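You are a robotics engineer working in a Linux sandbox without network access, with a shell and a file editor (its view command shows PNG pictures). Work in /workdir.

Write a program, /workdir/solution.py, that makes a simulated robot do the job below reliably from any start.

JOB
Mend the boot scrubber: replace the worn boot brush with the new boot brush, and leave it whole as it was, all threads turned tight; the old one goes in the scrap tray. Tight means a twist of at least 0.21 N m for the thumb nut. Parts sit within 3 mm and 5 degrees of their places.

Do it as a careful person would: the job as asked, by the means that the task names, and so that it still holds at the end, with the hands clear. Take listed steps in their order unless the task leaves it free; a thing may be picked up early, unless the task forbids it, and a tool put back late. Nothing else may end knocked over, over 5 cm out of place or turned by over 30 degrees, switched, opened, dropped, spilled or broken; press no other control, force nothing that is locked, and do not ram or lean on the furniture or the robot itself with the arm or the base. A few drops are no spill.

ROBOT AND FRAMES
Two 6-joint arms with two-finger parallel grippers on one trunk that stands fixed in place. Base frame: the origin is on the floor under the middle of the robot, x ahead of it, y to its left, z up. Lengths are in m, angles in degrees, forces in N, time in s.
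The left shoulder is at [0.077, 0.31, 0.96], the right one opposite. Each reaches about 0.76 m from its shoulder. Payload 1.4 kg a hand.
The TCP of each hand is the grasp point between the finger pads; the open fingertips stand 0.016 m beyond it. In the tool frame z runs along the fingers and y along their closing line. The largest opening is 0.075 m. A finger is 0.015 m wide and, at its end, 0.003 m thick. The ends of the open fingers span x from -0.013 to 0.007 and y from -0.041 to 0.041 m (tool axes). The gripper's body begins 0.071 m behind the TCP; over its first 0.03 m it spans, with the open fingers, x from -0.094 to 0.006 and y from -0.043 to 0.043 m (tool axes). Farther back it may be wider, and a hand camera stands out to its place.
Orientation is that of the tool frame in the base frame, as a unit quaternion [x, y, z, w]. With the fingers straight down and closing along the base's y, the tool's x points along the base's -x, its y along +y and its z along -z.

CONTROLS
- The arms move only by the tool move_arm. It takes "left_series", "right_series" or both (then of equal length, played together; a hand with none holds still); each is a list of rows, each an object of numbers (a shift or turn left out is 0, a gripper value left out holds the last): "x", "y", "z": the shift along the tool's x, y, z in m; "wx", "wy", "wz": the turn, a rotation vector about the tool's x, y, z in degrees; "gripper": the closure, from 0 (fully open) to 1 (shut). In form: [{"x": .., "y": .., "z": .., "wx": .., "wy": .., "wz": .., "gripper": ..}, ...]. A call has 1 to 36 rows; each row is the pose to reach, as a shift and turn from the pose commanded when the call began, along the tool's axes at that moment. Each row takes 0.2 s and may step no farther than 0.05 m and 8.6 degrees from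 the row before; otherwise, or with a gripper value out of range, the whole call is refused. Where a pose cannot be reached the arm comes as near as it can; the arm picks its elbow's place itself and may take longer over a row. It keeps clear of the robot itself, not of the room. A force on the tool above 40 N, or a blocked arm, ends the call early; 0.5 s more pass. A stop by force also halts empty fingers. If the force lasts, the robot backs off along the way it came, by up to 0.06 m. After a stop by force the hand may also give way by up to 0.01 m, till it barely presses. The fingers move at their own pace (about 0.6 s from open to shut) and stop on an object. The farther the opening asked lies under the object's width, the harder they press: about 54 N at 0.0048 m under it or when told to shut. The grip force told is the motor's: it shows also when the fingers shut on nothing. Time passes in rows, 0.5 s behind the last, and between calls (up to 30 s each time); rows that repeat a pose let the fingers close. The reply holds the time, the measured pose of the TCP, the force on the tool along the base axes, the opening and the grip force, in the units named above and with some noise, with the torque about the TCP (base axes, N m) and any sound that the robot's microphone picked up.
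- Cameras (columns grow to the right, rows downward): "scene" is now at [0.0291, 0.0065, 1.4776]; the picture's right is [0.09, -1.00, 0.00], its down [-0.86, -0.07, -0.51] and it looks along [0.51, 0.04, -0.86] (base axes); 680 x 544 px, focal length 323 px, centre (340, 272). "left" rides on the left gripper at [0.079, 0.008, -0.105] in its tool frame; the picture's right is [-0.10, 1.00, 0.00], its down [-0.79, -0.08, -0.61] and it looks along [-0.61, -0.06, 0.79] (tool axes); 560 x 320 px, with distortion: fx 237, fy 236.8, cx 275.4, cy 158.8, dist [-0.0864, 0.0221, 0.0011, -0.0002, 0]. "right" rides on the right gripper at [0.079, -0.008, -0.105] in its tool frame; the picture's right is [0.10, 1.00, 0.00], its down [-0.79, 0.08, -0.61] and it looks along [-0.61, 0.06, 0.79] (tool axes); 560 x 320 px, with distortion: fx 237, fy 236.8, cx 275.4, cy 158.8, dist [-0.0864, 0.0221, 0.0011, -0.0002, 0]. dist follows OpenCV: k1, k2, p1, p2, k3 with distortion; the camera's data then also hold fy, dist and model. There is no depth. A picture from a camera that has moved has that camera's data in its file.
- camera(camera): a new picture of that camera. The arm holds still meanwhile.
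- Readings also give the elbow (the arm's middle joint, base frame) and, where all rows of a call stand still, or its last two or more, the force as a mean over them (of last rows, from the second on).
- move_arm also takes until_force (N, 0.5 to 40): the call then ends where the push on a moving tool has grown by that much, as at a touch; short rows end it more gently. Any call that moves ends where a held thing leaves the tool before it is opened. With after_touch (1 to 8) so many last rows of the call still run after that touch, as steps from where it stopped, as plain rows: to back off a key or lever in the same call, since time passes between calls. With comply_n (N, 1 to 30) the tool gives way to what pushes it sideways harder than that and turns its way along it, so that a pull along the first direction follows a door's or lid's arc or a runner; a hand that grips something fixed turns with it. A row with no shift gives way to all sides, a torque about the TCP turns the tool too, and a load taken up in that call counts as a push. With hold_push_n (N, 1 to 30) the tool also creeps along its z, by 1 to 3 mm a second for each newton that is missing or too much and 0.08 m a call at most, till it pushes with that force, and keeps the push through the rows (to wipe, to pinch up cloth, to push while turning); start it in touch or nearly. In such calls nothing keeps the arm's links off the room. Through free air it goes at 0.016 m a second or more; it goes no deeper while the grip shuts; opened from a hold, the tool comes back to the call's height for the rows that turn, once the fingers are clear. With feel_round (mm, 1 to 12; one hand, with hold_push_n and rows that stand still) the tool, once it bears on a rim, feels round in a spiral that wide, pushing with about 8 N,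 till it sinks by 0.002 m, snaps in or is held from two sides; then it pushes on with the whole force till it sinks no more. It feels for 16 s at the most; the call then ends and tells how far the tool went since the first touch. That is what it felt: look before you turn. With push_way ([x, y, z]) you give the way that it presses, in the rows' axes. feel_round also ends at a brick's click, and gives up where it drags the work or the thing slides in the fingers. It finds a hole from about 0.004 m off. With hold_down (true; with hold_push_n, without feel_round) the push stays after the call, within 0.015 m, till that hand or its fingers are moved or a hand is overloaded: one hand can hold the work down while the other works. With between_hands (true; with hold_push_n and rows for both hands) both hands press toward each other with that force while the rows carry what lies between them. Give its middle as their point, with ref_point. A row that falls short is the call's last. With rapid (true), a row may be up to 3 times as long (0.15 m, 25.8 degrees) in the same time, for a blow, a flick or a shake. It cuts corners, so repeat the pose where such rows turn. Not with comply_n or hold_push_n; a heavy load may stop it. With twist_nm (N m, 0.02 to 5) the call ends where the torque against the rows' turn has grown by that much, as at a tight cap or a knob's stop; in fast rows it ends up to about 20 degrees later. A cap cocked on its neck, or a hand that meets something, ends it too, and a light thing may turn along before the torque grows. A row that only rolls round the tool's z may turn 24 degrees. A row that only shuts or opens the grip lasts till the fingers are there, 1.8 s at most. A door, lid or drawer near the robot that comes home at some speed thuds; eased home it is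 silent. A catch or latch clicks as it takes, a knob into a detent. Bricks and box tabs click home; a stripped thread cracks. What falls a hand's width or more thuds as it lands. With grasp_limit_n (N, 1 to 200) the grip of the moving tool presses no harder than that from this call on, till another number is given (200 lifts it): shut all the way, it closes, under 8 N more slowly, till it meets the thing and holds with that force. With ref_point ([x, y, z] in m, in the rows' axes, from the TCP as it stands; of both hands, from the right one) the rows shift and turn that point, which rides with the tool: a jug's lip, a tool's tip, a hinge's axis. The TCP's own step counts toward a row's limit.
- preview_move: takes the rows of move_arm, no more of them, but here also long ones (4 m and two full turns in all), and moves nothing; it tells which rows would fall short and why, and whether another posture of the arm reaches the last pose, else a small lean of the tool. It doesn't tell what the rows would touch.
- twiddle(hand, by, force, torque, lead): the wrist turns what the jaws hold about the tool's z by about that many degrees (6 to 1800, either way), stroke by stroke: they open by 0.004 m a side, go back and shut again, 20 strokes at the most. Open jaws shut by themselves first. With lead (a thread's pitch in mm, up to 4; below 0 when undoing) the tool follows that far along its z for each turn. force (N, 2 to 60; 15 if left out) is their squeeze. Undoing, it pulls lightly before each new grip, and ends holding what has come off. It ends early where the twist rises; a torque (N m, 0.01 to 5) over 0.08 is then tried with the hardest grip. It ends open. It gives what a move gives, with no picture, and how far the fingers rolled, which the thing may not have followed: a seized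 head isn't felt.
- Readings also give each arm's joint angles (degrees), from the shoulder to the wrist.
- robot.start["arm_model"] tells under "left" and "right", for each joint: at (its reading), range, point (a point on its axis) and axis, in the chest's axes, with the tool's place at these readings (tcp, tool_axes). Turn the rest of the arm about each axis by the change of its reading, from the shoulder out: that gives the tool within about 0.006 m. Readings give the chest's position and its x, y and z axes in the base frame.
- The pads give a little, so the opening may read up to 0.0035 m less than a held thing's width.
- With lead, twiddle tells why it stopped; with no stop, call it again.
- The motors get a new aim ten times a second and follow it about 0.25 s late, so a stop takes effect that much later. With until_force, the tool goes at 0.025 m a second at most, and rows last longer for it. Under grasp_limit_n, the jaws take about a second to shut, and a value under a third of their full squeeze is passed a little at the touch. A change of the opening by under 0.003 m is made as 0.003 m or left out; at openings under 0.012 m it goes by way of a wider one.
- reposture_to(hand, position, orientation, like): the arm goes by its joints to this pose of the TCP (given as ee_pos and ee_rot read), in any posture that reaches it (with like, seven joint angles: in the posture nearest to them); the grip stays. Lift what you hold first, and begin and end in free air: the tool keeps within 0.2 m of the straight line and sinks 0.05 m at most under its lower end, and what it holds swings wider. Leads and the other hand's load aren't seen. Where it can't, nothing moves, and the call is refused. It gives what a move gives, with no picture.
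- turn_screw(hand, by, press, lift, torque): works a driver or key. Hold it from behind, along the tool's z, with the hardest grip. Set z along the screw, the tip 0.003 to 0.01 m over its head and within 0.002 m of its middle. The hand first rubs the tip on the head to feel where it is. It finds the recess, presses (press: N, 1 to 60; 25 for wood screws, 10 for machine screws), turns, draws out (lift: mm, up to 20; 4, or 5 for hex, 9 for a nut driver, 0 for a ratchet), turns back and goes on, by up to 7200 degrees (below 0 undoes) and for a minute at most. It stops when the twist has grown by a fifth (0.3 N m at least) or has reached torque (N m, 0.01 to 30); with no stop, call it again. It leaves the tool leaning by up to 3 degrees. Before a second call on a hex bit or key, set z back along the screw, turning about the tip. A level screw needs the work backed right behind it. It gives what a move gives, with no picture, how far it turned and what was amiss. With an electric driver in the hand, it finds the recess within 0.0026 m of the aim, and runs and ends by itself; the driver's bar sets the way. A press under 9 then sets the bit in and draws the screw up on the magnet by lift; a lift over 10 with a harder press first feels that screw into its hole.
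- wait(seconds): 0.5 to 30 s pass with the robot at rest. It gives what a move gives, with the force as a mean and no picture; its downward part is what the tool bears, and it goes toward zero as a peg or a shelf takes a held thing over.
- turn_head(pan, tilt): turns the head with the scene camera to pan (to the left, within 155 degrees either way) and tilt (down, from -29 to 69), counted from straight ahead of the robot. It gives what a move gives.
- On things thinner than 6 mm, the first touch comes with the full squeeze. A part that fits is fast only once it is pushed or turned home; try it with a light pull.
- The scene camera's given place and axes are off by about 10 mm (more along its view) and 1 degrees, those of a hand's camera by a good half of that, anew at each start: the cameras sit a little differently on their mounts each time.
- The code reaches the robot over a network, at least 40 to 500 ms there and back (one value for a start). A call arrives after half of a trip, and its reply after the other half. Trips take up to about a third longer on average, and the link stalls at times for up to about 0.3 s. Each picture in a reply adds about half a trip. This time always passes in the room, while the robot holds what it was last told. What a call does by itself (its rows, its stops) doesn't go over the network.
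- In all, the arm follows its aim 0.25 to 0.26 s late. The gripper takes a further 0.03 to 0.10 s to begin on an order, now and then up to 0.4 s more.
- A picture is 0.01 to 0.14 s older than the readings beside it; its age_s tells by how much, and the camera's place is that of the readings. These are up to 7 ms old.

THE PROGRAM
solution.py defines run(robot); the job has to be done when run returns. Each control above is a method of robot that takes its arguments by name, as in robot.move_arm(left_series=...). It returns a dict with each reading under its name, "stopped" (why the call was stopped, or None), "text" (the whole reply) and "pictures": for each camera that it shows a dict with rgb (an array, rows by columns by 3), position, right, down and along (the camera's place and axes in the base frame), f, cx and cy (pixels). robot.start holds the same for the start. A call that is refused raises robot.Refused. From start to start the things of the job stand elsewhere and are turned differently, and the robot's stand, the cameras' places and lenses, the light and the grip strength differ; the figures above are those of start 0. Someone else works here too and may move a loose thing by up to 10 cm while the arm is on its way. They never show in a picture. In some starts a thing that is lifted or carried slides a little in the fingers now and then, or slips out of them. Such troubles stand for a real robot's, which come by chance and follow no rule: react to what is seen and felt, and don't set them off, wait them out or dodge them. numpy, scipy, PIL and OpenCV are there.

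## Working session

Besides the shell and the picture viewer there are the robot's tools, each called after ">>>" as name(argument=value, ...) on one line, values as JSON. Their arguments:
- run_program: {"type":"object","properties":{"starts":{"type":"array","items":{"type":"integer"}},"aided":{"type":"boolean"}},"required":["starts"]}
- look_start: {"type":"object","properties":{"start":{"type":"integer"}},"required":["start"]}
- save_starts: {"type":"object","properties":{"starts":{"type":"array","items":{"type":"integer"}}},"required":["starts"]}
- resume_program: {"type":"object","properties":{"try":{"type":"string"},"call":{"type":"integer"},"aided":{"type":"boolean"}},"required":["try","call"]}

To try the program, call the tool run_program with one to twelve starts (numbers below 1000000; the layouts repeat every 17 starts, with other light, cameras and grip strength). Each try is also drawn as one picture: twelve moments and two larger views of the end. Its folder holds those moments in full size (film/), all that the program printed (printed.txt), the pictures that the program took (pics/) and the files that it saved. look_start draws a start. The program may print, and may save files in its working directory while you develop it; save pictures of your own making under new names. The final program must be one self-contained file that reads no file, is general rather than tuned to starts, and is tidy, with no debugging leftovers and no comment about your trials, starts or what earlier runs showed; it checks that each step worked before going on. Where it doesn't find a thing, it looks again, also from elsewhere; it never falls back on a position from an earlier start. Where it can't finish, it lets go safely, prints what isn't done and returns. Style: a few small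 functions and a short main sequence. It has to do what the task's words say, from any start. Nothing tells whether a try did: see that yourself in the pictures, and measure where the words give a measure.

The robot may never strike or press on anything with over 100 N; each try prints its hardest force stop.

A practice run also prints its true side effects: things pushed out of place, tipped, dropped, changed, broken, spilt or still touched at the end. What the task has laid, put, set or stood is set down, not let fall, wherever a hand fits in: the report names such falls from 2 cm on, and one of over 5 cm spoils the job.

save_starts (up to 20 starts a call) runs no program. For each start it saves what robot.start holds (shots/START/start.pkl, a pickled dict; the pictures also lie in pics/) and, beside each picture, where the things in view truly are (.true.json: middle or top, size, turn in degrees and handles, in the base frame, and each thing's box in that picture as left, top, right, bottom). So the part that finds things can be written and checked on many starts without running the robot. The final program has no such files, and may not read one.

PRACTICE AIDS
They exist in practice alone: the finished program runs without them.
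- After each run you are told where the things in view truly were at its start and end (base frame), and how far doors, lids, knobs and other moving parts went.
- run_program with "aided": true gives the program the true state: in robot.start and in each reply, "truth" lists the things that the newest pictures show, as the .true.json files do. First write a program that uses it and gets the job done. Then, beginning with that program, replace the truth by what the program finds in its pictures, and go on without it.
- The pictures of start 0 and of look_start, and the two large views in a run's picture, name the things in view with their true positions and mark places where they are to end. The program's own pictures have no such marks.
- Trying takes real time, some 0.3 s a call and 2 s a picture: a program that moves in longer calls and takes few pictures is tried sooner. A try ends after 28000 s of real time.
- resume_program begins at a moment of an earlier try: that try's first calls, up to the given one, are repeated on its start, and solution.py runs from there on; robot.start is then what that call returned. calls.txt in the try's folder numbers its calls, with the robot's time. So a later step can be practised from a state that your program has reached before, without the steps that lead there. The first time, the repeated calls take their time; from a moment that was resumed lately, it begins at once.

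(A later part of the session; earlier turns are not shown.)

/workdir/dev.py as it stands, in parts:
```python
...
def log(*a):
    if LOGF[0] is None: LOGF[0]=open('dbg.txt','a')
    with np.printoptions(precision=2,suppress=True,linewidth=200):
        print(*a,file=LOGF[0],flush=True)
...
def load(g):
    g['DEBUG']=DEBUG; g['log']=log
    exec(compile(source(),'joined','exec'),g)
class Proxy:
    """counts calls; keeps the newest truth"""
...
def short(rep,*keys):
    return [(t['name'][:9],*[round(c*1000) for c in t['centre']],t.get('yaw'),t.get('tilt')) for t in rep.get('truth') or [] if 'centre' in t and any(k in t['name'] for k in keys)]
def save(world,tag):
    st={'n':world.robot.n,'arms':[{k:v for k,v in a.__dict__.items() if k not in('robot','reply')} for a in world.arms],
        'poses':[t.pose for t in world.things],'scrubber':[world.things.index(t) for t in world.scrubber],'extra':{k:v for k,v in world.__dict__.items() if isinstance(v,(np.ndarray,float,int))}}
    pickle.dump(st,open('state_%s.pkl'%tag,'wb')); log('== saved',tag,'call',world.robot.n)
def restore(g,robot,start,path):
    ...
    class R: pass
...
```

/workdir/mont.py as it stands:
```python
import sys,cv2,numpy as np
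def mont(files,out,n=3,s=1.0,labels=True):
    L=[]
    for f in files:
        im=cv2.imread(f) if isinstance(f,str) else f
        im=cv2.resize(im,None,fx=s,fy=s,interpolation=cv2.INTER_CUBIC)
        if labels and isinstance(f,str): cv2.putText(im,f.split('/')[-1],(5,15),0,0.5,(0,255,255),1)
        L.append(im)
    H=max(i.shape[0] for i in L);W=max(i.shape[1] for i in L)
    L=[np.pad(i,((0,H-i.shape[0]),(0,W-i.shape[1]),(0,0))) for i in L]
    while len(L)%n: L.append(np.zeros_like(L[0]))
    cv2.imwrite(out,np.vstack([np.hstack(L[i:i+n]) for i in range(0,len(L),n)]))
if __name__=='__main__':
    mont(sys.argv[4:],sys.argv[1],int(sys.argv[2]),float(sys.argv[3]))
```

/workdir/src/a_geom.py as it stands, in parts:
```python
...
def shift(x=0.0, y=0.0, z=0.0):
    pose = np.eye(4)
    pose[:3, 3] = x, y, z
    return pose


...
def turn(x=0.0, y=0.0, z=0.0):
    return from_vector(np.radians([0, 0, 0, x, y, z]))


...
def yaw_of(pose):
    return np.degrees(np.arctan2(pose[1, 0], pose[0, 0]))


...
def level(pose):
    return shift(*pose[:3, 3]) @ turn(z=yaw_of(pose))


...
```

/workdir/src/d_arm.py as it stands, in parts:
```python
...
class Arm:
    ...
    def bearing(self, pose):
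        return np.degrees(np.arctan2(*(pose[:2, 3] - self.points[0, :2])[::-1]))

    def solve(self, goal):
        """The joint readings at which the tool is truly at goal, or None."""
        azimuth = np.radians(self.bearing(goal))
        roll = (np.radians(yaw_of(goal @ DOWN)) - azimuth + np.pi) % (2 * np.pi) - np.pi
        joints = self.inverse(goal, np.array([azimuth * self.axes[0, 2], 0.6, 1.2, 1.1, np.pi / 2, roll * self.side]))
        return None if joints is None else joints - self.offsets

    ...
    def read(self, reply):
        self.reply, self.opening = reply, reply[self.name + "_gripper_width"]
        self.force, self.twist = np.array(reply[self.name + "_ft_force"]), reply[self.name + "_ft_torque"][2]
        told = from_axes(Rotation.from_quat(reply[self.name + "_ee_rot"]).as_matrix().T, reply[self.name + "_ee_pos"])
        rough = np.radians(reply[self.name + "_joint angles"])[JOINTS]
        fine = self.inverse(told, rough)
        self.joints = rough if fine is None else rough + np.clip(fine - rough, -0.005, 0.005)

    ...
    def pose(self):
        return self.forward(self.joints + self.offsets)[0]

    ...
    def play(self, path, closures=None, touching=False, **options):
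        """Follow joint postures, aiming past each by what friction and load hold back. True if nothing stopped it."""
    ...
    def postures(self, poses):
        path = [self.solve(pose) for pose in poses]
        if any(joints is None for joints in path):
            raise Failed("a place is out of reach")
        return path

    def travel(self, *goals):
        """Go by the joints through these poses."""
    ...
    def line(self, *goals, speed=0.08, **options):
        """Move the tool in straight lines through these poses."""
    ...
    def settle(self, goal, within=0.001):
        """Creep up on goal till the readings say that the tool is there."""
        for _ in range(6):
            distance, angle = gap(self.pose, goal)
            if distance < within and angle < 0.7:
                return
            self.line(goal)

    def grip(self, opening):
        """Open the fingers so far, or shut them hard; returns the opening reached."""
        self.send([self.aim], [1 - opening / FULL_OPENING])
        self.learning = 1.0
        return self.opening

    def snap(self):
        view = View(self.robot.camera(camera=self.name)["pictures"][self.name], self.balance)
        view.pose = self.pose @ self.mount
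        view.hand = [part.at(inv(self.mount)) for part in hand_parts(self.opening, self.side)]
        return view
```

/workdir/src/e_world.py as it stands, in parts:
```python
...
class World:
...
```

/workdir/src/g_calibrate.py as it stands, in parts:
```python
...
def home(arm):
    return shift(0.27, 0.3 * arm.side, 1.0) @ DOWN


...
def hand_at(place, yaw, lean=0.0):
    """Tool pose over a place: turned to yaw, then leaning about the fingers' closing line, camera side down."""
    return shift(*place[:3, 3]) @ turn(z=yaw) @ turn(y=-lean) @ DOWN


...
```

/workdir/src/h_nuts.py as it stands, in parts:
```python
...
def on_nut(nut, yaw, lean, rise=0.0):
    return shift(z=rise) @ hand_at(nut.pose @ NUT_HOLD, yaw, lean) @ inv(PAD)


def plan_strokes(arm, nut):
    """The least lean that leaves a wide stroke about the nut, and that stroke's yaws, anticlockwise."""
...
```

>>> run_program(starts=[10,1,15,13,14,8], aided=true)

```text
start 10: the program ran to its end; ended at 285 s after 195 calls; force stops 0; side effects: none; picture: runs/012_start10/film.png
truly, at the start (base frame, m): scrubber base middle [0.368, 0.094, 0.819], turned -93.0 degrees; new boot brush middle [0.36, 0.354, 0.802], turned 12.0 degrees; scraper frame middle [0.368, 0.094, 0.828], turned -93.0 degrees; thumb nut middle [0.375, 0.218, 0.828], turned -93.0 degrees; thumb nut middle [0.361, -0.031, 0.828], turned -93.0 degrees; worn boot brush middle [0.368, 0.094, 0.818], turned -93.0 degrees; scrap top [0.365, -0.188, 0.784], turned -93.0 degrees; scrap tray middle [0.365, -0.188, 0.795], turned -93.0 degrees; middle bench drawer middle [0.406, 0.32, 0.662], slid to 0.0 (shut 0.0, open 0.33); scrubber leaflet middle [0.634, 0.021, 0.913], turned -92.0 degrees; right bench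 drawer middle [0.406, -0.187, 0.662], slid to 0.0 (shut 0.0, open 0.33); olive duster middle [0.606, 0.434, 0.793], its own corners [[0.668, 0.496, 0.781], [0.55, 0.475, 0.782], [0.549, 0.404, 0.782], [0.67, 0.398, 0.782]], 36% lying open
truly, at the end (base frame, m): scrubber base middle [0.368, 0.094, 0.819], turned -93.0 degrees; new boot brush middle [0.36, 0.354, 0.802], turned 12.0 degrees; scraper frame middle [0.368, 0.094, 0.828], turned -93.0 degrees; thumb nut middle [0.308, 0.221, 0.807], turned 60.0 degrees; thumb nut middle [0.297, -0.03, 0.807], turned 169.0 degrees; worn boot brush middle [0.368, 0.094, 0.818], turned -93.0 degrees; scrap top [0.365, -0.188, 0.784], turned -93.0 degrees; scrap tray middle [0.365, -0.188, 0.795], turned -93.0 degrees; sole brush middle [0.55, -0.38, 0.797], turned -70.0 degrees; middle bench drawer middle [0.406, 0.32, 0.662], slid to 0.0 (shut 0.0, open 0.33); right bench drawer middle [0.406, -0.187, 0.662], slid to 0.0 (shut 0.0, open 0.33); olive duster middle [0.606, 0.434, 0.793], its own corners [[0.668, 0.496, 0.781], [0.55, 0.475, 0.782], [0.549, 0.404, 0.782], [0.67, 0.398, 0.782]], 36% lying open
truly, parts that move: middle bench drawer slides from 0 (shut) to 330 (open) mm: 0 at the start, 0 to 0 on the way, 0 at the end; right bench drawer slides from 0 (shut) to 330 (open) mm: 0 at the start, 0 to 0 on the way, 0 at the end; left small cupboard door turns from 0 (shut) to 112 (open) degrees: 0 at the start, 0 to 0 on the way, 0 at the end; right small cupboard door turns from 0 (shut) to 112 (open) degrees: 0 at the start, 0 to 0 on the way, 0 at the end

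start 1: the program ran to its end; ended at 262 s after 177 calls; force stops 0; side effects: none; picture: runs/012_start1/film.png
truly, at the start (base frame, m): scrubber base middle [0.304, 0.086, 0.819], turned -95.0 degrees; new boot brush middle [0.388, 0.396, 0.802], turned 9.0 degrees; scraper frame middle [0.304, 0.086, 0.828], turned -95.0 degrees; thumb nut middle [0.314, 0.211, 0.828], turned -95.0 degrees; thumb nut middle [0.293, -0.039, 0.828], turned -95.0 degrees; worn boot brush middle [0.304, 0.086, 0.818], turned -95.0 degrees; scrap top [0.353, -0.177, 0.784], turned -87.0 degrees; sole brush middle [0.5, -0.33, 0.797], turned -70.0 degrees; scrap tray middle [0.353, -0.177, 0.795], turned -87.0 degrees; steel water bowl middle [0.68, -0.355, 0.813], turned -90.0 degrees; scrubber leaflet middle [0.599, 0.058, 0.913], turned -90.0 degrees; olive duster middle [0.556, 0.484, 0.793], its own corners [[0.618, 0.546, 0.781], [0.499, 0.525, 0.782], [0.499, 0.455, 0.782], [0.62, 0.449, 0.782]], 36% lying open; left small cupboard door middle [0.724, 0.209, 1.002], turned to 0.0 degrees (shut 0.0, open 112.0); right small cupboard door middle [0.724, -0.069, 1.002], turned to 0.0 degrees (shut 0.0, open 112.0)
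truly, at the end (base frame, m): scrubber base middle [0.304, 0.086, 0.819], turned -95.0 degrees; new boot brush middle [0.388, 0.396, 0.802], turned 9.0 degrees; scraper frame middle [0.303, 0.086, 0.828], turned -95.0 degrees; thumb nut middle [0.246, 0.216, 0.807], turned -141.0 degrees; thumb nut middle [0.293, -0.039, 0.836], turned -63.0 degrees; worn boot brush middle [0.303, 0.086, 0.818], turned -95.0 degrees; scrap top [0.353, -0.177, 0.784], turned -87.0 degrees; scrap tray middle [0.353, -0.177, 0.795], turned -87.0 degrees; sole brush middle [0.5, -0.33, 0.797], turned -70.0 degrees; right bench drawer middle [0.356, -0.137, 0.662], slid to 0.0 (shut 0.0, open 0.33); olive duster middle [0.556, 0.484, 0.793], its own corners [[0.618, 0.546, 0.781], [0.499, 0.525, 0.782], [0.499, 0.455, 0.782], [0.62, 0.449, 0.782]], 36% lying open; scrubber leaflet middle [0.599, 0.058, 0.913], turned -90.0 degrees
truly, parts that move: left small cupboard door turns from 0 (shut) to 112 (open) degrees: 0 at the start, 0 to 0 on the way, 0 at the end; right small cupboard door turns from 0 (shut) to 112 (open) degrees: 0 at the start, 0 to 0 on the way, 0 at the end; right bench drawer slides from 0 (shut) to 330 (open) mm: 0 at the start, 0 to 0 on the way, 0 at the end; middle bench drawer slides from 0 (shut) to 330 (open) mm: 0 at the start, 0 to 0 on the way, 0 at the end

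start 15: the program ran to its end; ended at 413 s after 322 calls; force stops 0; side effects: none; picture: runs/012_start15/film.png
truly, at the start (base frame, m): scrubber base middle [0.532, 0.142, 0.819], turned -104.0 degrees; new boot brush middle [0.519, 0.381, 0.802], turned 168.0 degrees; scraper frame middle [0.532, 0.142, 0.828], turned -104.0 degrees; thumb nut middle [0.563, 0.263, 0.828], turned -104.0 degrees; thumb nut middle [0.502, 0.021, 0.828], turned -104.0 degrees; worn boot brush middle [0.532, 0.142, 0.818], turned -104.0 degrees; scrap top [0.526, -0.2, 0.784], turned -91.0 degrees; scrap tray middle [0.526, -0.2, 0.795], turned -91.0 degrees
truly, at the end (base frame, m): scrubber base middle [0.532, 0.142, 0.819], turned -104.0 degrees; new boot brush middle [0.519, 0.381, 0.802], turned 168.0 degrees; scraper frame middle [0.532, 0.142, 0.828], turned -105.0 degrees; thumb nut middle [0.499, 0.278, 0.807], turned -149.0 degrees; thumb nut middle [0.446, 0.08, 0.807], turned -19.0 degrees; worn boot brush middle [0.532, 0.142, 0.818], turned -104.0 degrees; scrap top [0.526, -0.2, 0.784], turned -91.0 degrees; scrap tray middle [0.526, -0.2, 0.795], turned -91.0 degrees; middle bench drawer middle [0.556, 0.37, 0.662], slid to 0.0 (shut 0.0, open 0.33)
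truly, parts that move: middle bench drawer slides from 0 (shut) to 330 (open) mm: 0 at the start, 0 to 0 on the way, 0 at the end; left small cupboard door turns from 0 (shut) to 112 (open) degrees: 0 at the start, 0 to 0 on the way, 0 at the end; right bench drawer slides from 0 (shut) to 330 (open) mm: 0 at the start, 0 to 0 on the way, 0 at the end; right small cupboard door turns from 0 (shut) to 112 (open) degrees: 0 at the start, 0 to 0 on the way, 0 at the end

start 13: the program ran to its end; ended at 282 s after 195 calls; force stops 0; side effects: none; picture: runs/012_start13/film.png
truly, at the start (base frame, m): scrubber base middle [0.511, 0.021, 0.819], turned -82.0 degrees; new boot brush middle [0.498, 0.281, 0.802], turned -161.0 degrees; scraper frame middle [0.511, 0.021, 0.828], turned -82.0 degrees; thumb nut middle [0.493, 0.145, 0.828], turned -82.0 degrees; thumb nut middle [0.529, -0.103, 0.828], turned -82.0 degrees; worn boot brush middle [0.511, 0.021, 0.818], turned -82.0 degrees; scrap top [0.462, -0.251, 0.784], turned -90.0 degrees; scrap tray middle [0.462, -0.251, 0.795], turned -90.0 degrees; right bench drawer middle [0.506, -0.187, 0.662], slid to 0.0 (shut 0.0, open 0.33)
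truly, at the end (base frame, m): scrubber base middle [0.511, 0.021, 0.819], turned -82.0 degrees; new boot brush middle [0.498, 0.281, 0.802], turned -161.0 degrees; scraper frame middle [0.511, 0.021, 0.828], turned -82.0 degrees; thumb nut middle [0.428, 0.134, 0.807], turned -83.0 degrees; thumb nut middle [0.463, -0.111, 0.807], turned -16.0 degrees; worn boot brush middle [0.511, 0.021, 0.818], turned -82.0 degrees; scrap top [0.462, -0.251, 0.784], turned -90.0 degrees; scrap tray middle [0.462, -0.251, 0.795], turned -90.0 degrees; middle bench drawer middle [0.506, 0.32, 0.662], slid to 0.0 (shut 0.0, open 0.33); right bench drawer middle [0.506, -0.187, 0.662], slid to 0.0 (shut 0.0, open 0.33); sole brush middle [0.65, -0.38, 0.797], turned -70.0 degrees
truly, parts that move: right bench drawer slides from 0 (shut) to 330 (open) mm: 0 at the start, 0 to 0 on the way, 0 at the end; middle bench drawer slides from 0 (shut) to 330 (open) mm: 0 at the start, 0 to 0 on the way, 0 at the end; left small cupboard door turns from 0 (shut) to 112 (open) degrees: 0 at the start, 0 to 0 on the way, 0 at the end; right small cupboard door turns from 0 (shut) to 112 (open) degrees: 0 at the start, 0 to 0 on the way, 0 at the end

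start 14: the program ran to its end; ended at 281 s after 181 calls; force stops 0; side effects: none; picture: runs/012_start14/film.png
truly, at the start (base frame, m): scrubber base middle [0.333, -0.05, 0.819], turned -77.0 degrees; new boot brush middle [0.357, 0.219, 0.802], turned -3.0 degrees; scraper frame middle [0.333, -0.05, 0.828], turned -77.0 degrees; thumb nut middle [0.306, 0.072, 0.828], turned -77.0 degrees; thumb nut middle [0.361, -0.172, 0.828], turned -77.0 degrees; worn boot brush middle [0.333, -0.05, 0.818], turned -77.0 degrees; scrap top [0.363, -0.329, 0.784], turned -92.0 degrees; scrap tray middle [0.363, -0.329, 0.795], turned -92.0 degrees; scrubber leaflet middle [0.598, -0.085, 0.913], turned -89.0 degrees; right bench drawer middle [0.356, -0.287, 0.662], slid to 0.0 (shut 0.0, open 0.33); sole brush middle [0.5, -0.48, 0.797], turned -70.0 degrees; right small cupboard door middle [0.724, -0.219, 1.002], turned to 0.0 degrees (shut 0.0, open 112.0); olive duster middle [0.556, 0.334, 0.793], its own corners [[0.618, 0.396, 0.781], [0.499, 0.375, 0.782], [0.499, 0.304, 0.782], [0.62, 0.298, 0.782]], 36% lying open
truly, at the end (base frame, m): scrubber base middle [0.333, -0.05, 0.819], turned -77.0 degrees; new boot brush middle [0.357, 0.219, 0.802], turned -3.0 degrees; scraper frame middle [0.333, -0.05, 0.828], turned -77.0 degrees; thumb nut middle [0.242, 0.059, 0.807], turned -80.0 degrees; thumb nut middle [0.297, -0.188, 0.807], turned -150.0 degrees; worn boot brush middle [0.333, -0.05, 0.818], turned -77.0 degrees; scrap top [0.363, -0.329, 0.784], turned -92.0 degrees; scrap tray middle [0.363, -0.329, 0.795], turned -92.0 degrees; sole brush middle [0.5, -0.48, 0.797], turned -70.0 degrees; olive duster middle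 [0.556, 0.334, 0.793], its own corners [[0.618, 0.396, 0.781], [0.499, 0.375, 0.782], [0.499, 0.304, 0.782], [0.62, 0.298, 0.782]], 36% lying open; middle bench drawer middle [0.356, 0.22, 0.662], slid to 0.0 (shut 0.0, open 0.33); scrubber leaflet middle [0.598, -0.085, 0.913], turned -89.0 degrees; school shoe middle [0.571, 0.475, 0.815], turned 4.0 degrees; tie of the olive duster middle [0.655, 0.33, 0.782]
truly, parts that move: right bench drawer slides from 0 (shut) to 330 (open) mm: 0 at the start, 0 to 0 on the way, 0 at the end; right small cupboard door turns from 0 (shut) to 112 (open) degrees: 0 at the start, 0 to 0 on the way, 0 at the end; left small cupboard door turns from 0 (shut) to 112 (open) degrees: 0 at the start, 0 to 0 on the way, 0 at the end; middle bench drawer slides from 0 (shut) to 330 (open) mm: 0 at the start, 0 to 0 on the way, 0 at the end

start 8: the program crashed; ended at 345 s after 244 calls; force stops 0; side effects: none; picture: runs/012_start8/film.png
truly, at the start (base frame, m): scrubber base middle [0.513, 0.036, 0.819], turned -96.0 degrees; new boot brush middle [0.467, 0.331, 0.802], turned -40.0 degrees; scraper frame middle [0.513, 0.036, 0.828], turned -96.0 degrees; thumb nut middle [0.527, 0.16, 0.828], turned -96.0 degrees; thumb nut middle [0.5, -0.088, 0.828], turned -96.0 degrees; worn boot brush middle [0.513, 0.036, 0.818], turned -96.0 degrees; scrap top [0.475, -0.252, 0.784], turned -88.0 degrees; scrap tray middle [0.475, -0.252, 0.795], turned -88.0 degrees; middle bench drawer middle [0.506, 0.32, 0.662], slid to 0.0 (shut 0.0, open 0.33); right bench drawer middle [0.506, -0.187, 0.662], slid to 0.0 (shut 0.0, open 0.33)
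truly, at the end (base frame, m): scrubber base middle [0.513, 0.036, 0.819], turned -96.0 degrees; new boot brush middle [0.467, 0.331, 0.802], turned -40.0 degrees; scraper frame middle [0.513, 0.036, 0.828], turned -96.0 degrees; thumb nut middle [0.461, 0.166, 0.807], turned -122.0 degrees; thumb nut middle [0.5, -0.088, 0.836], turned -115.0 degrees; worn boot brush middle [0.513, 0.036, 0.818], turned -96.0 degrees; scrap top [0.475, -0.252, 0.784], turned -88.0 degrees; scrap tray middle [0.475, -0.252, 0.795], turned -88.0 degrees; right bench drawer middle [0.506, -0.187, 0.662], slid to 0.0 (shut 0.0, open 0.33); scrubber leaflet middle [0.746, 0.002, 0.913], turned -89.0 degrees; sole brush middle [0.65, -0.38, 0.797], turned -70.0 degrees; right small cupboard door middle [0.874, -0.119, 1.002], turned to 0.0 degrees (shut 0.0, open 112.0); middle bench drawer middle [0.506, 0.32, 0.662], slid to 0.0 (shut 0.0, open 0.33)
truly, parts that move: middle bench drawer slides from 0 (shut) to 330 (open) mm: 0 at the start, 0 to 0 on the way, 0 at the end; right bench drawer slides from 0 (shut) to 330 (open) mm: 0 at the start, 0 to 0 on the way, 0 at the end; left small cupboard door turns from 0 (shut) to 112 (open) degrees: 0 at the start, 0 to 0 on the way, 0 at the end; right small cupboard door turns from 0 (shut) to 112 (open) degrees: 0 at the start, 0 to 0 on the way, 0 at the end
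Traceback (most recent call last):
  File "solution.py", line 9, in run
    lean=unscrew(w,arm,nut)
  File "joined", line 585, in unscrew
<run_path>.Failed: the right nut does not come off
```

```bash
cd /workdir; for s in 10 1 15 13 14 8; do echo == $s; grep -E "^(cal|strokes|mount)" runs/012_start$s/dbg.txt | cut -c1-150 | awk '/^cal/{l=$0;next} /^mount/{m=m" "substr($2,1,4);next} {print m,l; m=""; print}'; grep -E "^rise" runs/012_start$s/dbg.txt | awk '{printf "%.1f ",$2} END{print ""}';  grep -E "stopped in|out of reach" runs/012_start$s/dbg.txt | cut -c1-260 | head -4; done; grep "'stopped'" runs/012_start1/dbg.txt | cut -c1-900 | head -1
```

```text
== 10
 0.94 1.0 0.94 0.93 0.97 0.93 cal [-0.09 -0.52  0.87  1.45  0.65 -1.49] [-2.16 -7.15 -0.06 -0.13 -0.18  2.34] 3.2767079302890023
strokes 0 -100.0 100.00000000000006
 cal [ 0.9  -0.1   0.21 -1.88  1.   -1.9 ] [-1.12 12.81  0.17 -0.31  0.22 13.56] 2.2200308879022357
strokes 0 -100.0 100.00000000000006
0.8 0.7 0.8 0.3 0.1 1.2 0.3 0.5 0.8 0.8 4.0 6.6 2.8 2.7 2.6 2.6 2.8 2.3 2.2 2.4 2.5 2.4 4.9 
== 1
 0.92 1.0 0.91 0.93 0.98 0.93 cal [-0.36 -0.6   0.42 -0.46 -1.13 -2.32] [ 0.77  0.57  0.41 -0.19 -0.08 -5.33] 1.4656380540448155
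strokes 0 -100.0 100.00000000000006
 cal [ 0.68 -0.07  0.12 -1.75  2.79 -4.44] [ 3.89  8.48 -0.79 -0.17  0.21 25.46] 1.9089676985910575
strokes 0 -100.0 100.00000000000006
0.6 0.6 0.6 0.6 0.5 0.5 0.3 0.4 0.8 0.2 4.4 2.5 2.0 2.6 2.4 2.8 2.3 2.1 2.3 2.4 2.3 6.4 
  t250.9 r n 1 [299.7  -45.03 870.85] F [-0.4 -0.5 -2.4] Tz -0.01 w 0.0 g 37.3  stopped in row 1 (right hand): the held thing left the tool; the commanded pose is now the measured one
== 15
 0.93 0.99 0.93 0.94 0.98 0.94 cal [0.11 0.13 0.25 0.64 0.96 1.54] [-0.87 -1.22 -0.3  -0.01 -0.08 -1.53] 2.7689427884075024
strokes 10 -100.0 100.00000000000006
 cal [ 0.47 -0.1   0.29 -1.15  1.81 -2.61] [-2.05  6.92  0.64 -0.24  0.02 15.23] 2.182619252891982
strokes 25 -49.999999999999986 50.00000000000006
2.0 1.3 1.2 0.9 0.8 2.3 -0.4 0.5 2.2 -0.3 4.8 -0.9 -0.6 0.1 -0.1 -0.1 1.1 0.2 -0.8 -1.5 -0.4 0.4 0.9 -1.2 0.4 -0.0 0.2 0.6 0.0 0.2 0.2 0.4 4.9 2.3 3.7 0.1 3.3 0.3 0.9 1.1 0.6 4.8 
  t340.7 r n 6 [499.75  -8.95 850.66] F [0.5 0.2 0.5] Tz 0.01 w 0.0 g 37.0 {'rapid': True} stopped in row 6 (right hand): the held thing left the tool; the commanded pose is now the measured one
  t353.7 r n 6 [487.31  -1.18 849.69] F [3.9 1.4 0.8] Tz 0.02 w 0.0 g 37.1 {'rapid': True} stopped in row 6 (right hand): the held thing left the tool; the commanded pose is now the measured one
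  t383.5 r n 6 [483.21   1.79 849.34] F [-0.3  0.2  0.3] Tz -0.03 w 0.0 g 36.0 {'rapid': True} stopped in row 4 (right hand): the held thing left the tool; the commanded pose is now the measured one
  t389.9 r n 6 [479.69   8.42 849.7 ] F [-0.7 -0.3  0.4] Tz -0.01 w 0.0 g 37.2 {'rapid': True} stopped in row 4 (right hand): the held thing left the tool; the commanded pose is now the measured one
== 13
 0.92 0.98 0.92 0.93 0.97 0.94 cal [ 0.13 -0.33  0.67  0.44  1.73  8.74] [ 1.31 -1.44  0.03 -0.09 -0.22 12.31] 2.696289766657367
strokes 0 -100.0 100.00000000000006
 cal [ 0.06 -0.48  0.85 -0.78  0.31  0.1 ] [-2.36  6.06  0.56 -0.19  0.19  0.5 ] 1.875399289795257
strokes 20 -83.33333333333333 83.33333333333337
1.2 0.4 0.9 1.0 0.5 0.6 0.6 1.2 0.7 0.2 5.2 -0.4 -0.6 0.2 0.1 1.1 0.3 0.4 0.1 0.1 -0.4 0.0 0.1 0.3 4.6 
== 14
 0.92 0.97 0.92 0.93 0.98 0.93 cal [-0.02 -0.37  1.07  0.71  1.42 -4.15] [-5.74 -1.22 -0.26 -0.25 -0.2  -4.37] 1.4377906049338474
strokes 0 -100.0 100.00000000000006
 cal [ 0.07 -0.33  0.67  0.9  -0.59 -1.53] [ 4.65 -1.01  0.16 -0.13  0.22  9.49] 2.4525122682619305
strokes 0 -100.0 100.00000000000006
0.7 -0.1 0.2 0.6 0.4 0.3 0.2 0.3 0.3 0.5 6.9 2.4 2.9 2.6 2.5 2.4 2.3 2.0 2.3 2.5 2.5 6.3 
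== 8
 0.93 0.96 0.93 0.92 0.98 0.93 cal [-0.09 -0.69  1.33 -0.    0.7  -2.77] [ -3.23  -2.83  -0.1   -0.07  -0.19 -10.05] 2.779419510756831
strokes 5 -100.0 100.00000000000006
 cal [ 0.03  0.55 -1.35 -1.29  0.06  5.22] [-7.13 16.13  0.19 -0.08  0.04  7.86] 1.6861428509675114
strokes 10 -83.33333333333333 83.33333333333337
1.0 0.5 0.7 0.9 0.9 0.6 0.4 0.3 0.6 1.3 5.6 0.9 1.3 0.5 1.8 0.2 0.7 1.3 0.9 0.8 0.8 1.1 1.2 1.3 2.1 2.3 1.3 0.9 2.8 1.0 -0.2 3.2 4.8 3.0 
  t282.6 r n 10 [484.37 -90.5  856.11] F [-0.6 -0.5 -0.5] Tz -0.03 w 0.0 g 40.1 {'rapid': True} stopped in row 6 (right hand): the held thing left the tool; the commanded pose is now the measured one
{'stopped': None, 'text': "left hand would fall short: row 1, 2, 3 (row 1: the arm would meet the robot's body; short by 0.074 m and 0.0 degrees; no clear posture reaches the last pose from here; it does with the tool turned by [23.0, -19.0, 0.0] degrees about the base axes)", 'left hand would fall short': "row 1, 2, 3 (row 1: the arm would meet the robot's body; short by 0.074 m and 0.0 degrees; no clear posture reaches the last pose from here; it does with the tool turned by [23.0, -19.0, 0.0] degrees about the base axes)", 'truth': [{'name': 'scrubber base', 'centre': [0.304, 0.086, 0.819], 'size': [0.32, 0.2, 0.078], 'yaw': -95.0, 'tilt': 0, 'foot_top_z': [0.78, 0.858]}, {'name': 'new boot brush', 'centre': [0.388, 0.396, 0.802], 'size': [0.19, 0.052, 0.044], 'yaw': 9.0, 'tilt': 0, 'foot_top_z': [0.78, 0.824]}, {'name': 'scraper frame', 'centre': [0.303, 0.086, 0.828], 'size': [0.29,
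```

```bash
cd /workdir; f(){ grep -v "^   fit" $1 | sed "s/{'rapid': True}/R/" | cut -c1-130; }; f runs/012_start1/dbg.txt | awk '/t22[0-9]\./{p=1} p' | head -42; echo; f runs/012_start8/dbg.txt | awk '/t26[5-9]\./{p=1} p' | head -20
```

```text
  t220.8 r n 1 [299.93 -44.64 847.2 ] F [2.5 2.7 0.1] Tz 0.09 w 30.7 g 53.3 
  t223.8 r n 12 [301.27 -44.34 849.49] F [4.4 3.6 0.5] Tz -0.08 w 29.5 g 53.2 R
rise 2.2937986068631844
  t224.8 r n 1 [301.44 -44.34 852.7 ] F [ 2.9  1.9 -0.1] Tz -0.03 w 47.4 g 0.0 
  t228.0 r n 13 [299.19 -43.52 847.66] F [3.5 3.1 0.1] Tz 0.03 w 47.4 g 0.1 R
look ['right nut'] 0.8 [-0.28  0.15  0.06  0.    0.    0.  ]
  t229.2 r n 1 [299.18 -43.71 847.46] F [3.1 3.4 0. ] Tz 0.04 w 31.6 g 53.9 
  t232.2 r n 12 [301.89 -44.83 849.85] F [ 1.   2.5 -1.1] Tz -0.07 w 31.6 g 52.5 R
rise 2.389610220408178
  t233.2 r n 1 [301.86 -44.54 853.68] F [ 1.4  1.8 -0.3] Tz -0.01 w 47.7 g 0.0 
  t236.4 r n 13 [299.19 -45.22 847.98] F [3.8 3.3 0.5] Tz 0.02 w 47.7 g 0.0 R
look ['right nut'] 0.85 [-0.14 -0.15  0.12 -0.   -0.    0.  ]
  t237.6 r n 1 [300.07 -44.71 848.07] F [2.9 3.2 0.8] Tz 0.03 w 29.8 g 53.4 
  t240.6 r n 12 [300.56 -44.13 850.36] F [ 4.9  3.1 -3. ] Tz -0.07 w 29.8 g 52.6 R
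rise 2.2905748340590337
  t241.6 r n 1 [299.37 -45.62 852.41] F [ 2.8  2.7 -2.4] Tz -0.06 w 47.7 g 0.1 
  t244.8 r n 13 [299.38 -43.22 848.84] F [ 5.   3.3 -1.6] Tz 0.05 w 47.7 g 0.0 R
look ['right nut'] 0.89 [-0.28  0.18  0.1   0.   -0.    0.  ]
  t246.0 r n 1 [299.27 -43.81 848.55] F [3.5 3.  0.2] Tz 0.08 w 31.6 g 53.0 
  t249.0 r n 12 [301.57 -45.13 854.92] F [2.3 3.1 0. ] Tz 0.0 w 31.6 g 53.5 R
rise 6.370111194689998
  t249.8 r n 1 [299.4  -45.94 859.58] F [ 0.4 -0.1 -1.9] Tz -0.04 w 31.6 g 53.2 
  t250.9 r n 1 [299.7  -45.03 870.85] F [-0.4 -0.5 -2.4] Tz -0.01 w 0.0 g 37.3  stopped in row 1 (right hand): the held thing left
  t253.3 r n 9 [299.69 -44.77 870.56] F [1.1 1.6 0.4] Tz 0.03 w 0.0 g 37.6 R
  t255.5 r n 8 [231.8  -41.55 825.12] F [ 0.5 -0.7  2. ] Tz 0.01 w 0.0 g 37.6 
  t256.7 r n 2 [232.97 -41.51 813.94] F [0.6 1.6 1.2] Tz 0.0 w 0.0 g 37.9 
  t257.9 r n 1 [236.41 -29.36 815.53] F [-0.3  2.3  1.5] Tz 0.04 w 48.0 g 0.1 
  t259.3 r n 4 [234.28 -42.32 878.19] F [ 1.9  1.7 -1.7] Tz -0.01 w 48.0 g 0.1 
[('scrubber ', 304, 86, 819, -95.0, 0), ('thumb nut', 246, 216, 807, -141.0, 0), ('thumb nut', 293, -39, 836, -63.0, 0)]
{'stopped': None, 'text': "right hand would fall short: row 1, 2, 3 (row 1: the arm would meet the robot's body; short by 0.048 m 
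  t261.9 r n 9 [ 268.64 -300.29 1001.55] F [-0.4  0.7 -1.9] Tz -0.02 w 48.0 g 0.1 R
== saved right call 177

  t267.3 r n 10 [510.02 -84.31 853.67] F [-3.1 -1.5 -2.6] Tz -0.01 w 31.4 g 59.3 R
rise 2.092176763524023
  t268.3 r n 1 [510.22 -84.23 858.93] F [-0.8 -0.5 -0.9] Tz -0.05 w 48.3 g 0.0 
  t271.2 r n 11 [509.7  -82.14 852.31] F [ 4.5  2.8 -1.2] Tz 0.06 w 48.3 g 0.1 R
look ['right nut'] 0.98 [-0.48 -0.33 -0.08 -0.    0.    0.  ]
  t272.8 r n 1 [509.95 -82.15 854.7 ] F [-3.1 -0.8 -1.7] Tz 0.03 w 31.6 g 59.8 
  t275.5 r n 10 [510.31 -83.81 857.01] F [-4.7 -1.6 -2.1] Tz -0.02 w 31.6 g 59.1 R
rise 2.313488098421912
  t276.5 r n 1 [510.48 -83.75 859.11] F [-0.3 -1.8 -2. ] Tz -0.05 w 47.6 g 0.1 
  t279.3 r n 11 [509.23 -81.42 853.39] F [ 1.1  0.8 -1.5] Tz 0.02 w 47.6 g 0.1 R
look ['right nut'] 0.92 [ 0.02 -0.5  -0.43 -0.    0.   -0.  ]
  t280.4 r n 1 [509.27 -81.67 854.77] F [ 2.2  2.  -0.1] Tz 0.04 w 29.3 g 59.5 
  t282.6 r n 10 [484.37 -90.5  856.11] F [-0.6 -0.5 -0.5] Tz -0.03 w 0.0 g 40.1 R stopped in row 6 (right hand): the held thing le
rise 1.3339558793010742
  t283.9 r n 1 [485.85 -88.99 857.08] F [5.2 1.8 0.9] Tz 0.01 w 47.9 g 0.0 
  t287.2 r n 13 [511.5  -81.58 849.99] F [-3.4 -1.6 -1.9] Tz 0.06 w 47.9 g 0.0 R
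look ['right nut'] 0.89 [-0.07  0.1  -0.56 -0.    0.    0.  ]
  t288.1 r n 1 [509.   -81.92 852.19] F [ 5.4  3.8 -0.6] Tz 0.01 w 47.9 g 0.1 
  t289.6 r n 1 [508.92 -81.32 854.46] F [-1.8 -1.3  0.1] Tz 0.01 w 29.5 g 59.0 
  t292.2 r n 10 [510.01 -84.02 855.39] F [ 0.4 -0.3 -2.4] Tz 0.01 w 29.5 g 59.0 R
```

```bash
cd /workdir; cp solution.py exp2.py; cat > solution.py <<'E'
import sys; sys.path.insert(0,'/workdir')
import dev,pickle; dev.load(globals())
def run(robot):
    robot=dev.Proxy(robot); w=World(robot); arm=w.right
    nut=w.nuts[1]; nut.pose=shift(.508,-.083,.87)
    lean,yaws=plan_strokes(arm,nut); log(lean,np.array(yaws)-arm.bearing(nut.pose))
    arm.travel(home(arm),on_nut(nut,yaws[0],lean))
    log(np.degrees(arm.postures([on_nut(nut,y,lean) for y in yaws])))
    def dev_(tag):
        y=yaw_of(arm.pose@DOWN); G=on_nut(nut,y,lean); log(tag,'yaw %.0f'%(y-arm.bearing(nut.pose)),(arm.pose[:3,3]-G[:3,3])*1000,np.degrees(arm.joints-arm.solve(G)))
    for n in (4,6,8):
        arm.play(arm.postures([on_nut(nut,y,lean) for y in yaws[1:n]]),rapid=True); dev_('part')
        arm.play(arm.postures([on_nut(nut,y,lean) for y in yaws[:n-1][::-1]]),rapid=True); dev_('back')
    for tw in (.02,.03,.05,.08):
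        arm.play(arm.postures([on_nut(nut,y,lean) for y in yaws[1:]]),rapid=True,twist_nm=tw); dev_('tw')
        arm.travel(on_nut(nut,yaws[0],lean)); dev_('back')
E
```

```text
(no output)
```

>>> run_program(starts=[8], aided=true)

```text
start 8: the program ran to its end; ended at 38 s after 15 calls; force stops 0; side effects: none; picture: runs/013_start8/film.png
truly, at the start (base frame, m): scrubber base middle [0.513, 0.036, 0.819], turned -96.0 degrees; new boot brush middle [0.467, 0.331, 0.802], turned -40.0 degrees; scraper frame middle [0.513, 0.036, 0.828], turned -96.0 degrees; thumb nut middle [0.527, 0.16, 0.828], turned -96.0 degrees; thumb nut middle [0.5, -0.088, 0.828], turned -96.0 degrees; worn boot brush middle [0.513, 0.036, 0.818], turned -96.0 degrees; scrap top [0.475, -0.252, 0.784], turned -88.0 degrees; scrap tray middle [0.475, -0.252, 0.795], turned -88.0 degrees; middle bench drawer middle [0.506, 0.32, 0.662], slid to 0.0 (shut 0.0, open 0.33); right bench drawer middle [0.506, -0.187, 0.662], slid to 0.0 (shut 0.0, open 0.33)
truly, at the end (base frame, m): scrubber base middle [0.513, 0.036, 0.819], turned -96.0 degrees; new boot brush middle [0.467, 0.331, 0.802], turned -40.0 degrees; scraper frame middle [0.513, 0.036, 0.828], turned -96.0 degrees; thumb nut middle [0.527, 0.16, 0.828], turned -96.0 degrees; thumb nut middle [0.5, -0.088, 0.828], turned -96.0 degrees; worn boot brush middle [0.513, 0.036, 0.818], turned -96.0 degrees; scrap top [0.475, -0.252, 0.784], turned -88.0 degrees; scrap tray middle [0.475, -0.252, 0.795], turned -88.0 degrees; scrubber leaflet middle [0.746, 0.002, 0.913], turned -89.0 degrees; right bench drawer middle [0.506, -0.187, 0.662], slid to 0.0 (shut 0.0, open 0.33); sole brush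 middle [0.65, -0.38, 0.797], turned -70.0 degrees; right small cupboard door middle [0.874, -0.119, 1.002], turned to 0.0 degrees (shut 0.0, open 112.0); middle bench drawer middle [0.506, 0.32, 0.662], slid to 0.0 (shut 0.0, open 0.33); left small cupboard door middle [0.874, 0.159, 1.002], turned to 0.0 degrees (shut 0.0, open 112.0)
truly, parts that move: middle bench drawer slides from 0 (shut) to 330 (open) mm: 0 at the start, 0 to 0 on the way, 0 at the end; right bench drawer slides from 0 (shut) to 330 (open) mm: 0 at the start, 0 to 0 on the way, 0 at the end; right small cupboard door turns from 0 (shut) to 112 (open) degrees: 0 at the start, 0 to 0 on the way, 0 at the end; left small cupboard door turns from 0 (shut) to 112 (open) degrees: 0 at the start, 0 to 0 on the way, 0 at the end
```

```bash
cd /workdir; cut -c1-250 runs/013_start8/dbg.txt | grep -v "R*True} $"; cd runs/012_start8/pics; ls *_right.png | tail -8 | head -4 | xargs python3 /workdir/mont.py /workdir/tmp/m.png 2 1.2
```

```text
20 [-66.67 -50.   -33.33 -16.67   0.    16.67  33.33  50.    66.67]
  t4.6 r n 18 [503.7 -81.5 890.2] F [-6.2 -4.8 -1.5] Tz 0.04 w 75.0 g 0.0 {'rapid': True}
[[ 27.83  52.42  48.16  71.88 108.58  67.43]
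 [ 27.51  48.45  55.6   63.24 105.57  49.94]
 [ 27.04  45.77  60.62  56.92 101.19  32.91]
 [ 26.46  44.22  63.54  53.07  95.84  16.32]
 [ 25.83  43.71  64.5   51.78  90.     0.  ]
 [ 25.19  44.22  63.54  53.07  84.16 -16.32]
 [ 24.61  45.78  60.62  56.92  78.82 -32.9 ]
 [ 24.14  48.45  55.59  63.24  74.44 -49.94]
 [ 23.83  52.42  48.15  71.88  71.43 -67.43]]
  t5.8 r n 3 [506.5 -83.7 889.2] F [7.8 4.3 0.4] Tz -0.03 w 75.0 g 0.1 {'rapid': True}
part yaw -17 [ 1.54 -0.2  -1.26] [ 0.04  0.29 -0.2  -0.18  0.43  0.03]
  t7.0 r n 3 [506.  -81.1 891.2] F [-1.  -0.8 -0.2] Tz 0.06 w 75.0 g 0.1 {'rapid': True}
back yaw -67 [ 0.33 -0.11  0.74] [-0.03 -0.27  0.35 -0.33 -0.02 -0.11]
  t8.6 r n 5 [505.7 -83.7 890.3] F [-7.3 -2.5 -1.5] Tz -0.02 w 75.0 g 0.1 {'rapid': True}
part yaw 16 [-0.02  1.37 -0.16] [ 0.05  0.12 -0.17  0.   -0.27  0.05]
  t10.1 r n 5 [505.6 -81.8 890.9] F [-9.8 -6.2 -2.2] Tz 0.02 w 75.0 g 0.1 {'rapid': True}
back yaw -66 [-0.07 -0.81  0.44] [ 0.03 -0.19  0.27 -0.1   0.32  0.02]
  t12.1 r n 7 [508.3 -86.6 890.8] F [-2.3 -0.8 -1. ] Tz -0.05 w 75.0 g 0.1 {'rapid': True}
part yaw 50 [ 1.07 -0.62  0.34] [-0.11  0.13 -0.31  0.12 -0.   -0.09]
  t14.1 r n 7 [504.6 -80.8 891.2] F [-9.  -5.5 -2.4] Tz 0.03 w 75.0 g 0.1 {'rapid': True}
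back yaw -66 [-1.06  0.2   0.74] [-0.04  0.18 -0.53  0.66 -0.33  0.06]
  t17.5 r n 8 [507.76 -85.9  889.7 ] F [-9.3 -3.7 -2.1] Tz -0.09 w 75.0 g 0.1 {'rapid': True, 'twist_nm': 0.02}
tw yaw 66 [-0.35  0.17 -0.75] [ 0.01  0.77 -1.28  1.06 -0.08 -0.17]
  t20.1 r n 10 [506.5 -81.3 888. ] F [ 0.4  0.2 -1.2] Tz 0.04 w 75.0 g 0.1 {'rapid': True}
back yaw -67 [ 0.83 -0.31 -2.46] [-0.08  0.06  0.45 -0.6  -0.03 -0.11]
  t24.3 r n 8 [507.4 -85.9 892.2] F [-8.5 -2.8 -2.1] Tz -0.05 w 75.0 g 0.0 {'rapid': True, 'twist_nm': 0.03}
tw yaw 66 [-0.72  0.18  1.74] [ 0.08  0.05 -0.49  0.58  0.09  0.03]
  t26.8 r n 10 [505.3 -80.8 886.2] F [-2.2 -2.3 -0.6] Tz 0.07 w 75.0 g 0.0 {'rapid': True}
back yaw -66 [-0.36  0.2  -4.26] [-0.02  0.07  0.83 -0.75 -0.17  0.03]
  t30.6 r n 8 [506.7 -86.6 893.7] F [-9.4 -3.2 -2.6] Tz -0.07 w 75.0 g 0.1 {'rapid': True, 'twist_nm': 0.05}
tw yaw 66 [-1.42 -0.52  3.24] [-0.03 -0.58  0.32  0.21 -0.12 -0.02]
  t33.2 r n 10 [508.8 -79.6 892. ] F [ 0.5  0.3 -1.2] Tz 0.03 w 75.0 g 0.0 {'rapid': True}
back yaw -67 [3.13 1.39 1.54] [ 0.06  0.34 -0.92 -0.06  0.25 -0.15]
  t35.4 r n 8 [506.3 -86.7 891. ] F [-9.2 -3.3 -1.4] Tz -0.03 w 75.0 g 0.1 {'rapid': True, 'twist_nm': 0.08}
tw yaw 66 [-1.81 -0.62  0.54] [-0.    0.08 -0.3   0.73 -0.07 -0.16]
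  t38.0 r n 10 [507.5 -79.6 891.4] F [1.7 0.3 0. ] Tz 0.04 w 75.0 g 0.0 {'rapid': True}
back yaw -67 [1.83 1.39 0.94] [-0.01  0.27 -0.7   0.02 -0.18 -0.14]
```

View /workdir/tmp/m.png

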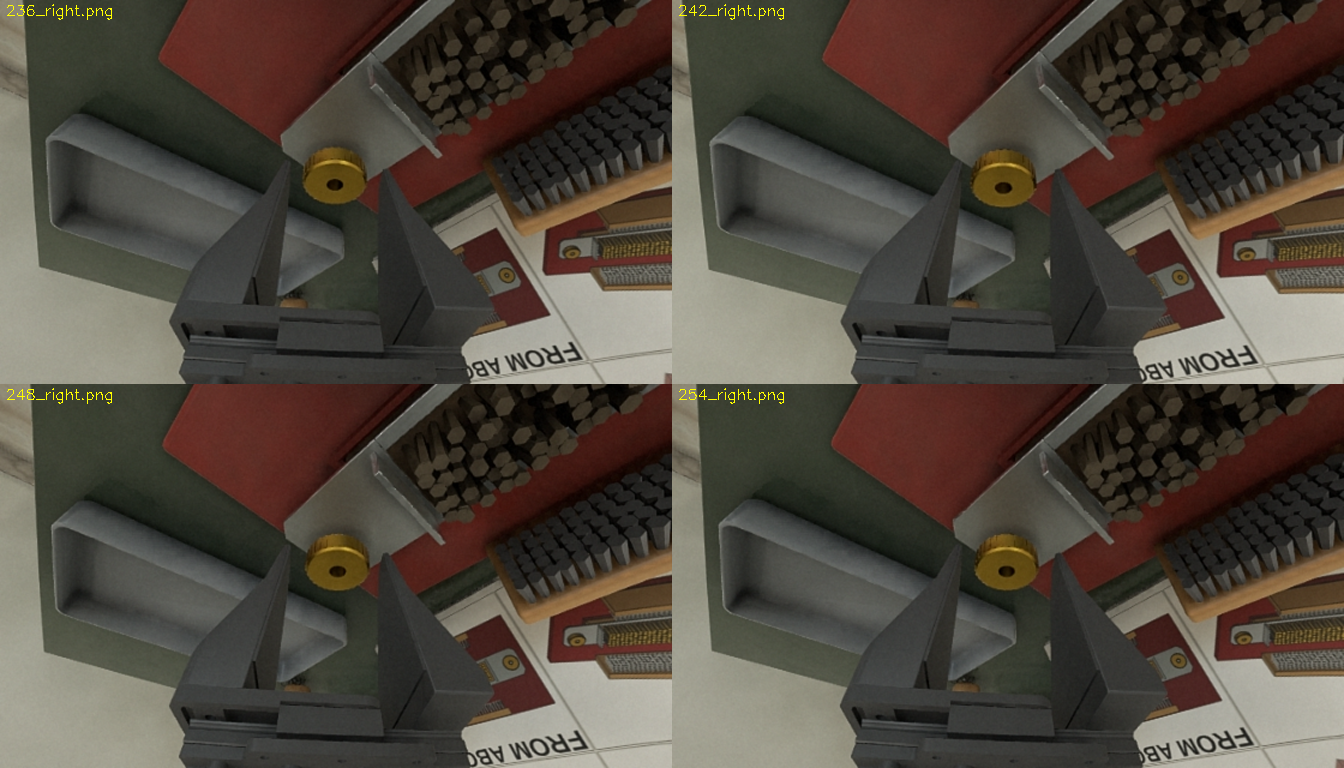

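```bash
cd /workdir; cat > solution.py <<'E'
import sys; sys.path.insert(0,'/workdir')
import dev,pickle; dev.load(globals())
def run(robot):
    w=dev.restore(globals(),robot,10,'/workdir/runs/012_start10/state_right.pkl'); robot=w.robot
    r=robot.wait(seconds=.5); L,R=w.arms; S=[]
    for a in w.arms: a.read(r)
    def T(tag,arm,group=None):
        v=arm.snap()
        if group: w.fit(v,group,(12,12,3,.5,.5,2),20)
        S.append((tag,v.__dict__|{'hand':None,'colour':None},[t.pose for t in w.things],arm.opening,robot.last.get('truth')))
        log(tag,robot.n,dev.short(robot.last,'frame','boot','base')); pickle.dump(S,open('views.pkl','wb'))
    def at(thing,u,z,yaw,lean): return hand_at(thing.pose@shift(u,0,z),yaw_of(thing.pose)+yaw,lean)@inv(PAD)
    L.grip(.075)
    L.travel(at(w.base,-.125,.10,90,15)); T('stud',L,w.scrubber)
    L.travel(at(w.base,-.125,.07,90,25)); T('stud2',L,w.scrubber)
    L.travel(at(w.frame,-.05,.08,0,10)); T('over',L,w.scrubber)
    L.travel(at(w.frame,0,.05,0,0)); T('over2',L,w.scrubber)
    L.line(at(w.frame,0,.02,0,0)); L.settle(at(w.frame,0,.02,0,0)); L.line(at(w.frame,0,.001,0,0)); T('pre',L); L.grip(0); T('grip',L)
    f0=w.frame.pose
    L.line(at(w.frame,0,.008,0,0),speed=.02); T('lift8',L)
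    L.line(at(w.frame,0,.03,0,0),speed=.03); T('lift30',L)
    L.line(at(w.frame,0,.07,0,0)); T('lift70',L)
    w.scrubber.remove(w.frame)
    w.frame.pose=shift(.39,.455,f0[2,3]-.037)@turn(z=0)
    L.line(at(w.frame,0,.11,0,0),speed=.12); T('above bench',L)
    L.line(at(w.frame,0,.012,0,0)); L.line(at(w.frame,0,0,0,0),touching=True,speed=.02); T('down',L); L.grip(.075); T('released',L)
    L.line(at(w.frame,0,.06,0,0)); T('up',L); L.travel(at(w.frame,-.05,.12,60,15)); T('side',L)
    L.travel(home(L)); dev.save(w,'frame')
    R.grip(.075); R.travel(at(w.base,.08,.13,90,15)); T('worn',R,w.scrubber)
    R.travel(at(w.base,.11,.07,110,30)); T('worn side',R,w.scrubber)
    R.travel(at(w.worn,0.02,.07,180,10)); T('worn over',R,w.scrubber)
    R.line(at(w.worn,0.02,.017,180,10)); T('pre',R); R.grip(0); T('grip',R)
    R.line(at(w.worn,0.02,.09,180,10),speed=.05); T('lifted',R); w.scrubber.remove(w.worn)
    w.worn.pose=level(w.tray.pose)@shift(z=.004)@turn(z=90+(180 if 0 else 0))
    w.worn.pose=shift(*w.worn.pose[:3,3])@turn(z=-180)
    R.line(at(w.worn,0.02,.11,180,10),speed=.12); T('over tray',R)
    R.line(at(w.worn,0.02,.03,180,10)); R.line(at(w.worn,0.02,.012,180,10),touching=True,speed=.02); R.grip(.07); R.line(at(w.worn,0.02,.12,180,10)); T('left',R)
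    R.travel(at(w.base,.08,.13,90,15)); T('empty',R,[w.base])
    R.travel(at(w.base,.11,.07,110,30)); T('empty side',R,[w.base])
    R.travel(at(w.base,.03,.09,170,15)); T('empty top',R,[w.base])
    R.travel(home(R)); dev.save(w,'worn')
    L.travel(at(w.new,0,.10,0,0)); T('new',L,[w.new])
    L.travel(at(w.new,0,.10,-70,20)); T('new2',L,[w.new])
    L.travel(at(w.new,0,.06,0,0)); T('new3',L,[w.new])
    dev.save(w,'new')
E
```

```text
(no output)
```

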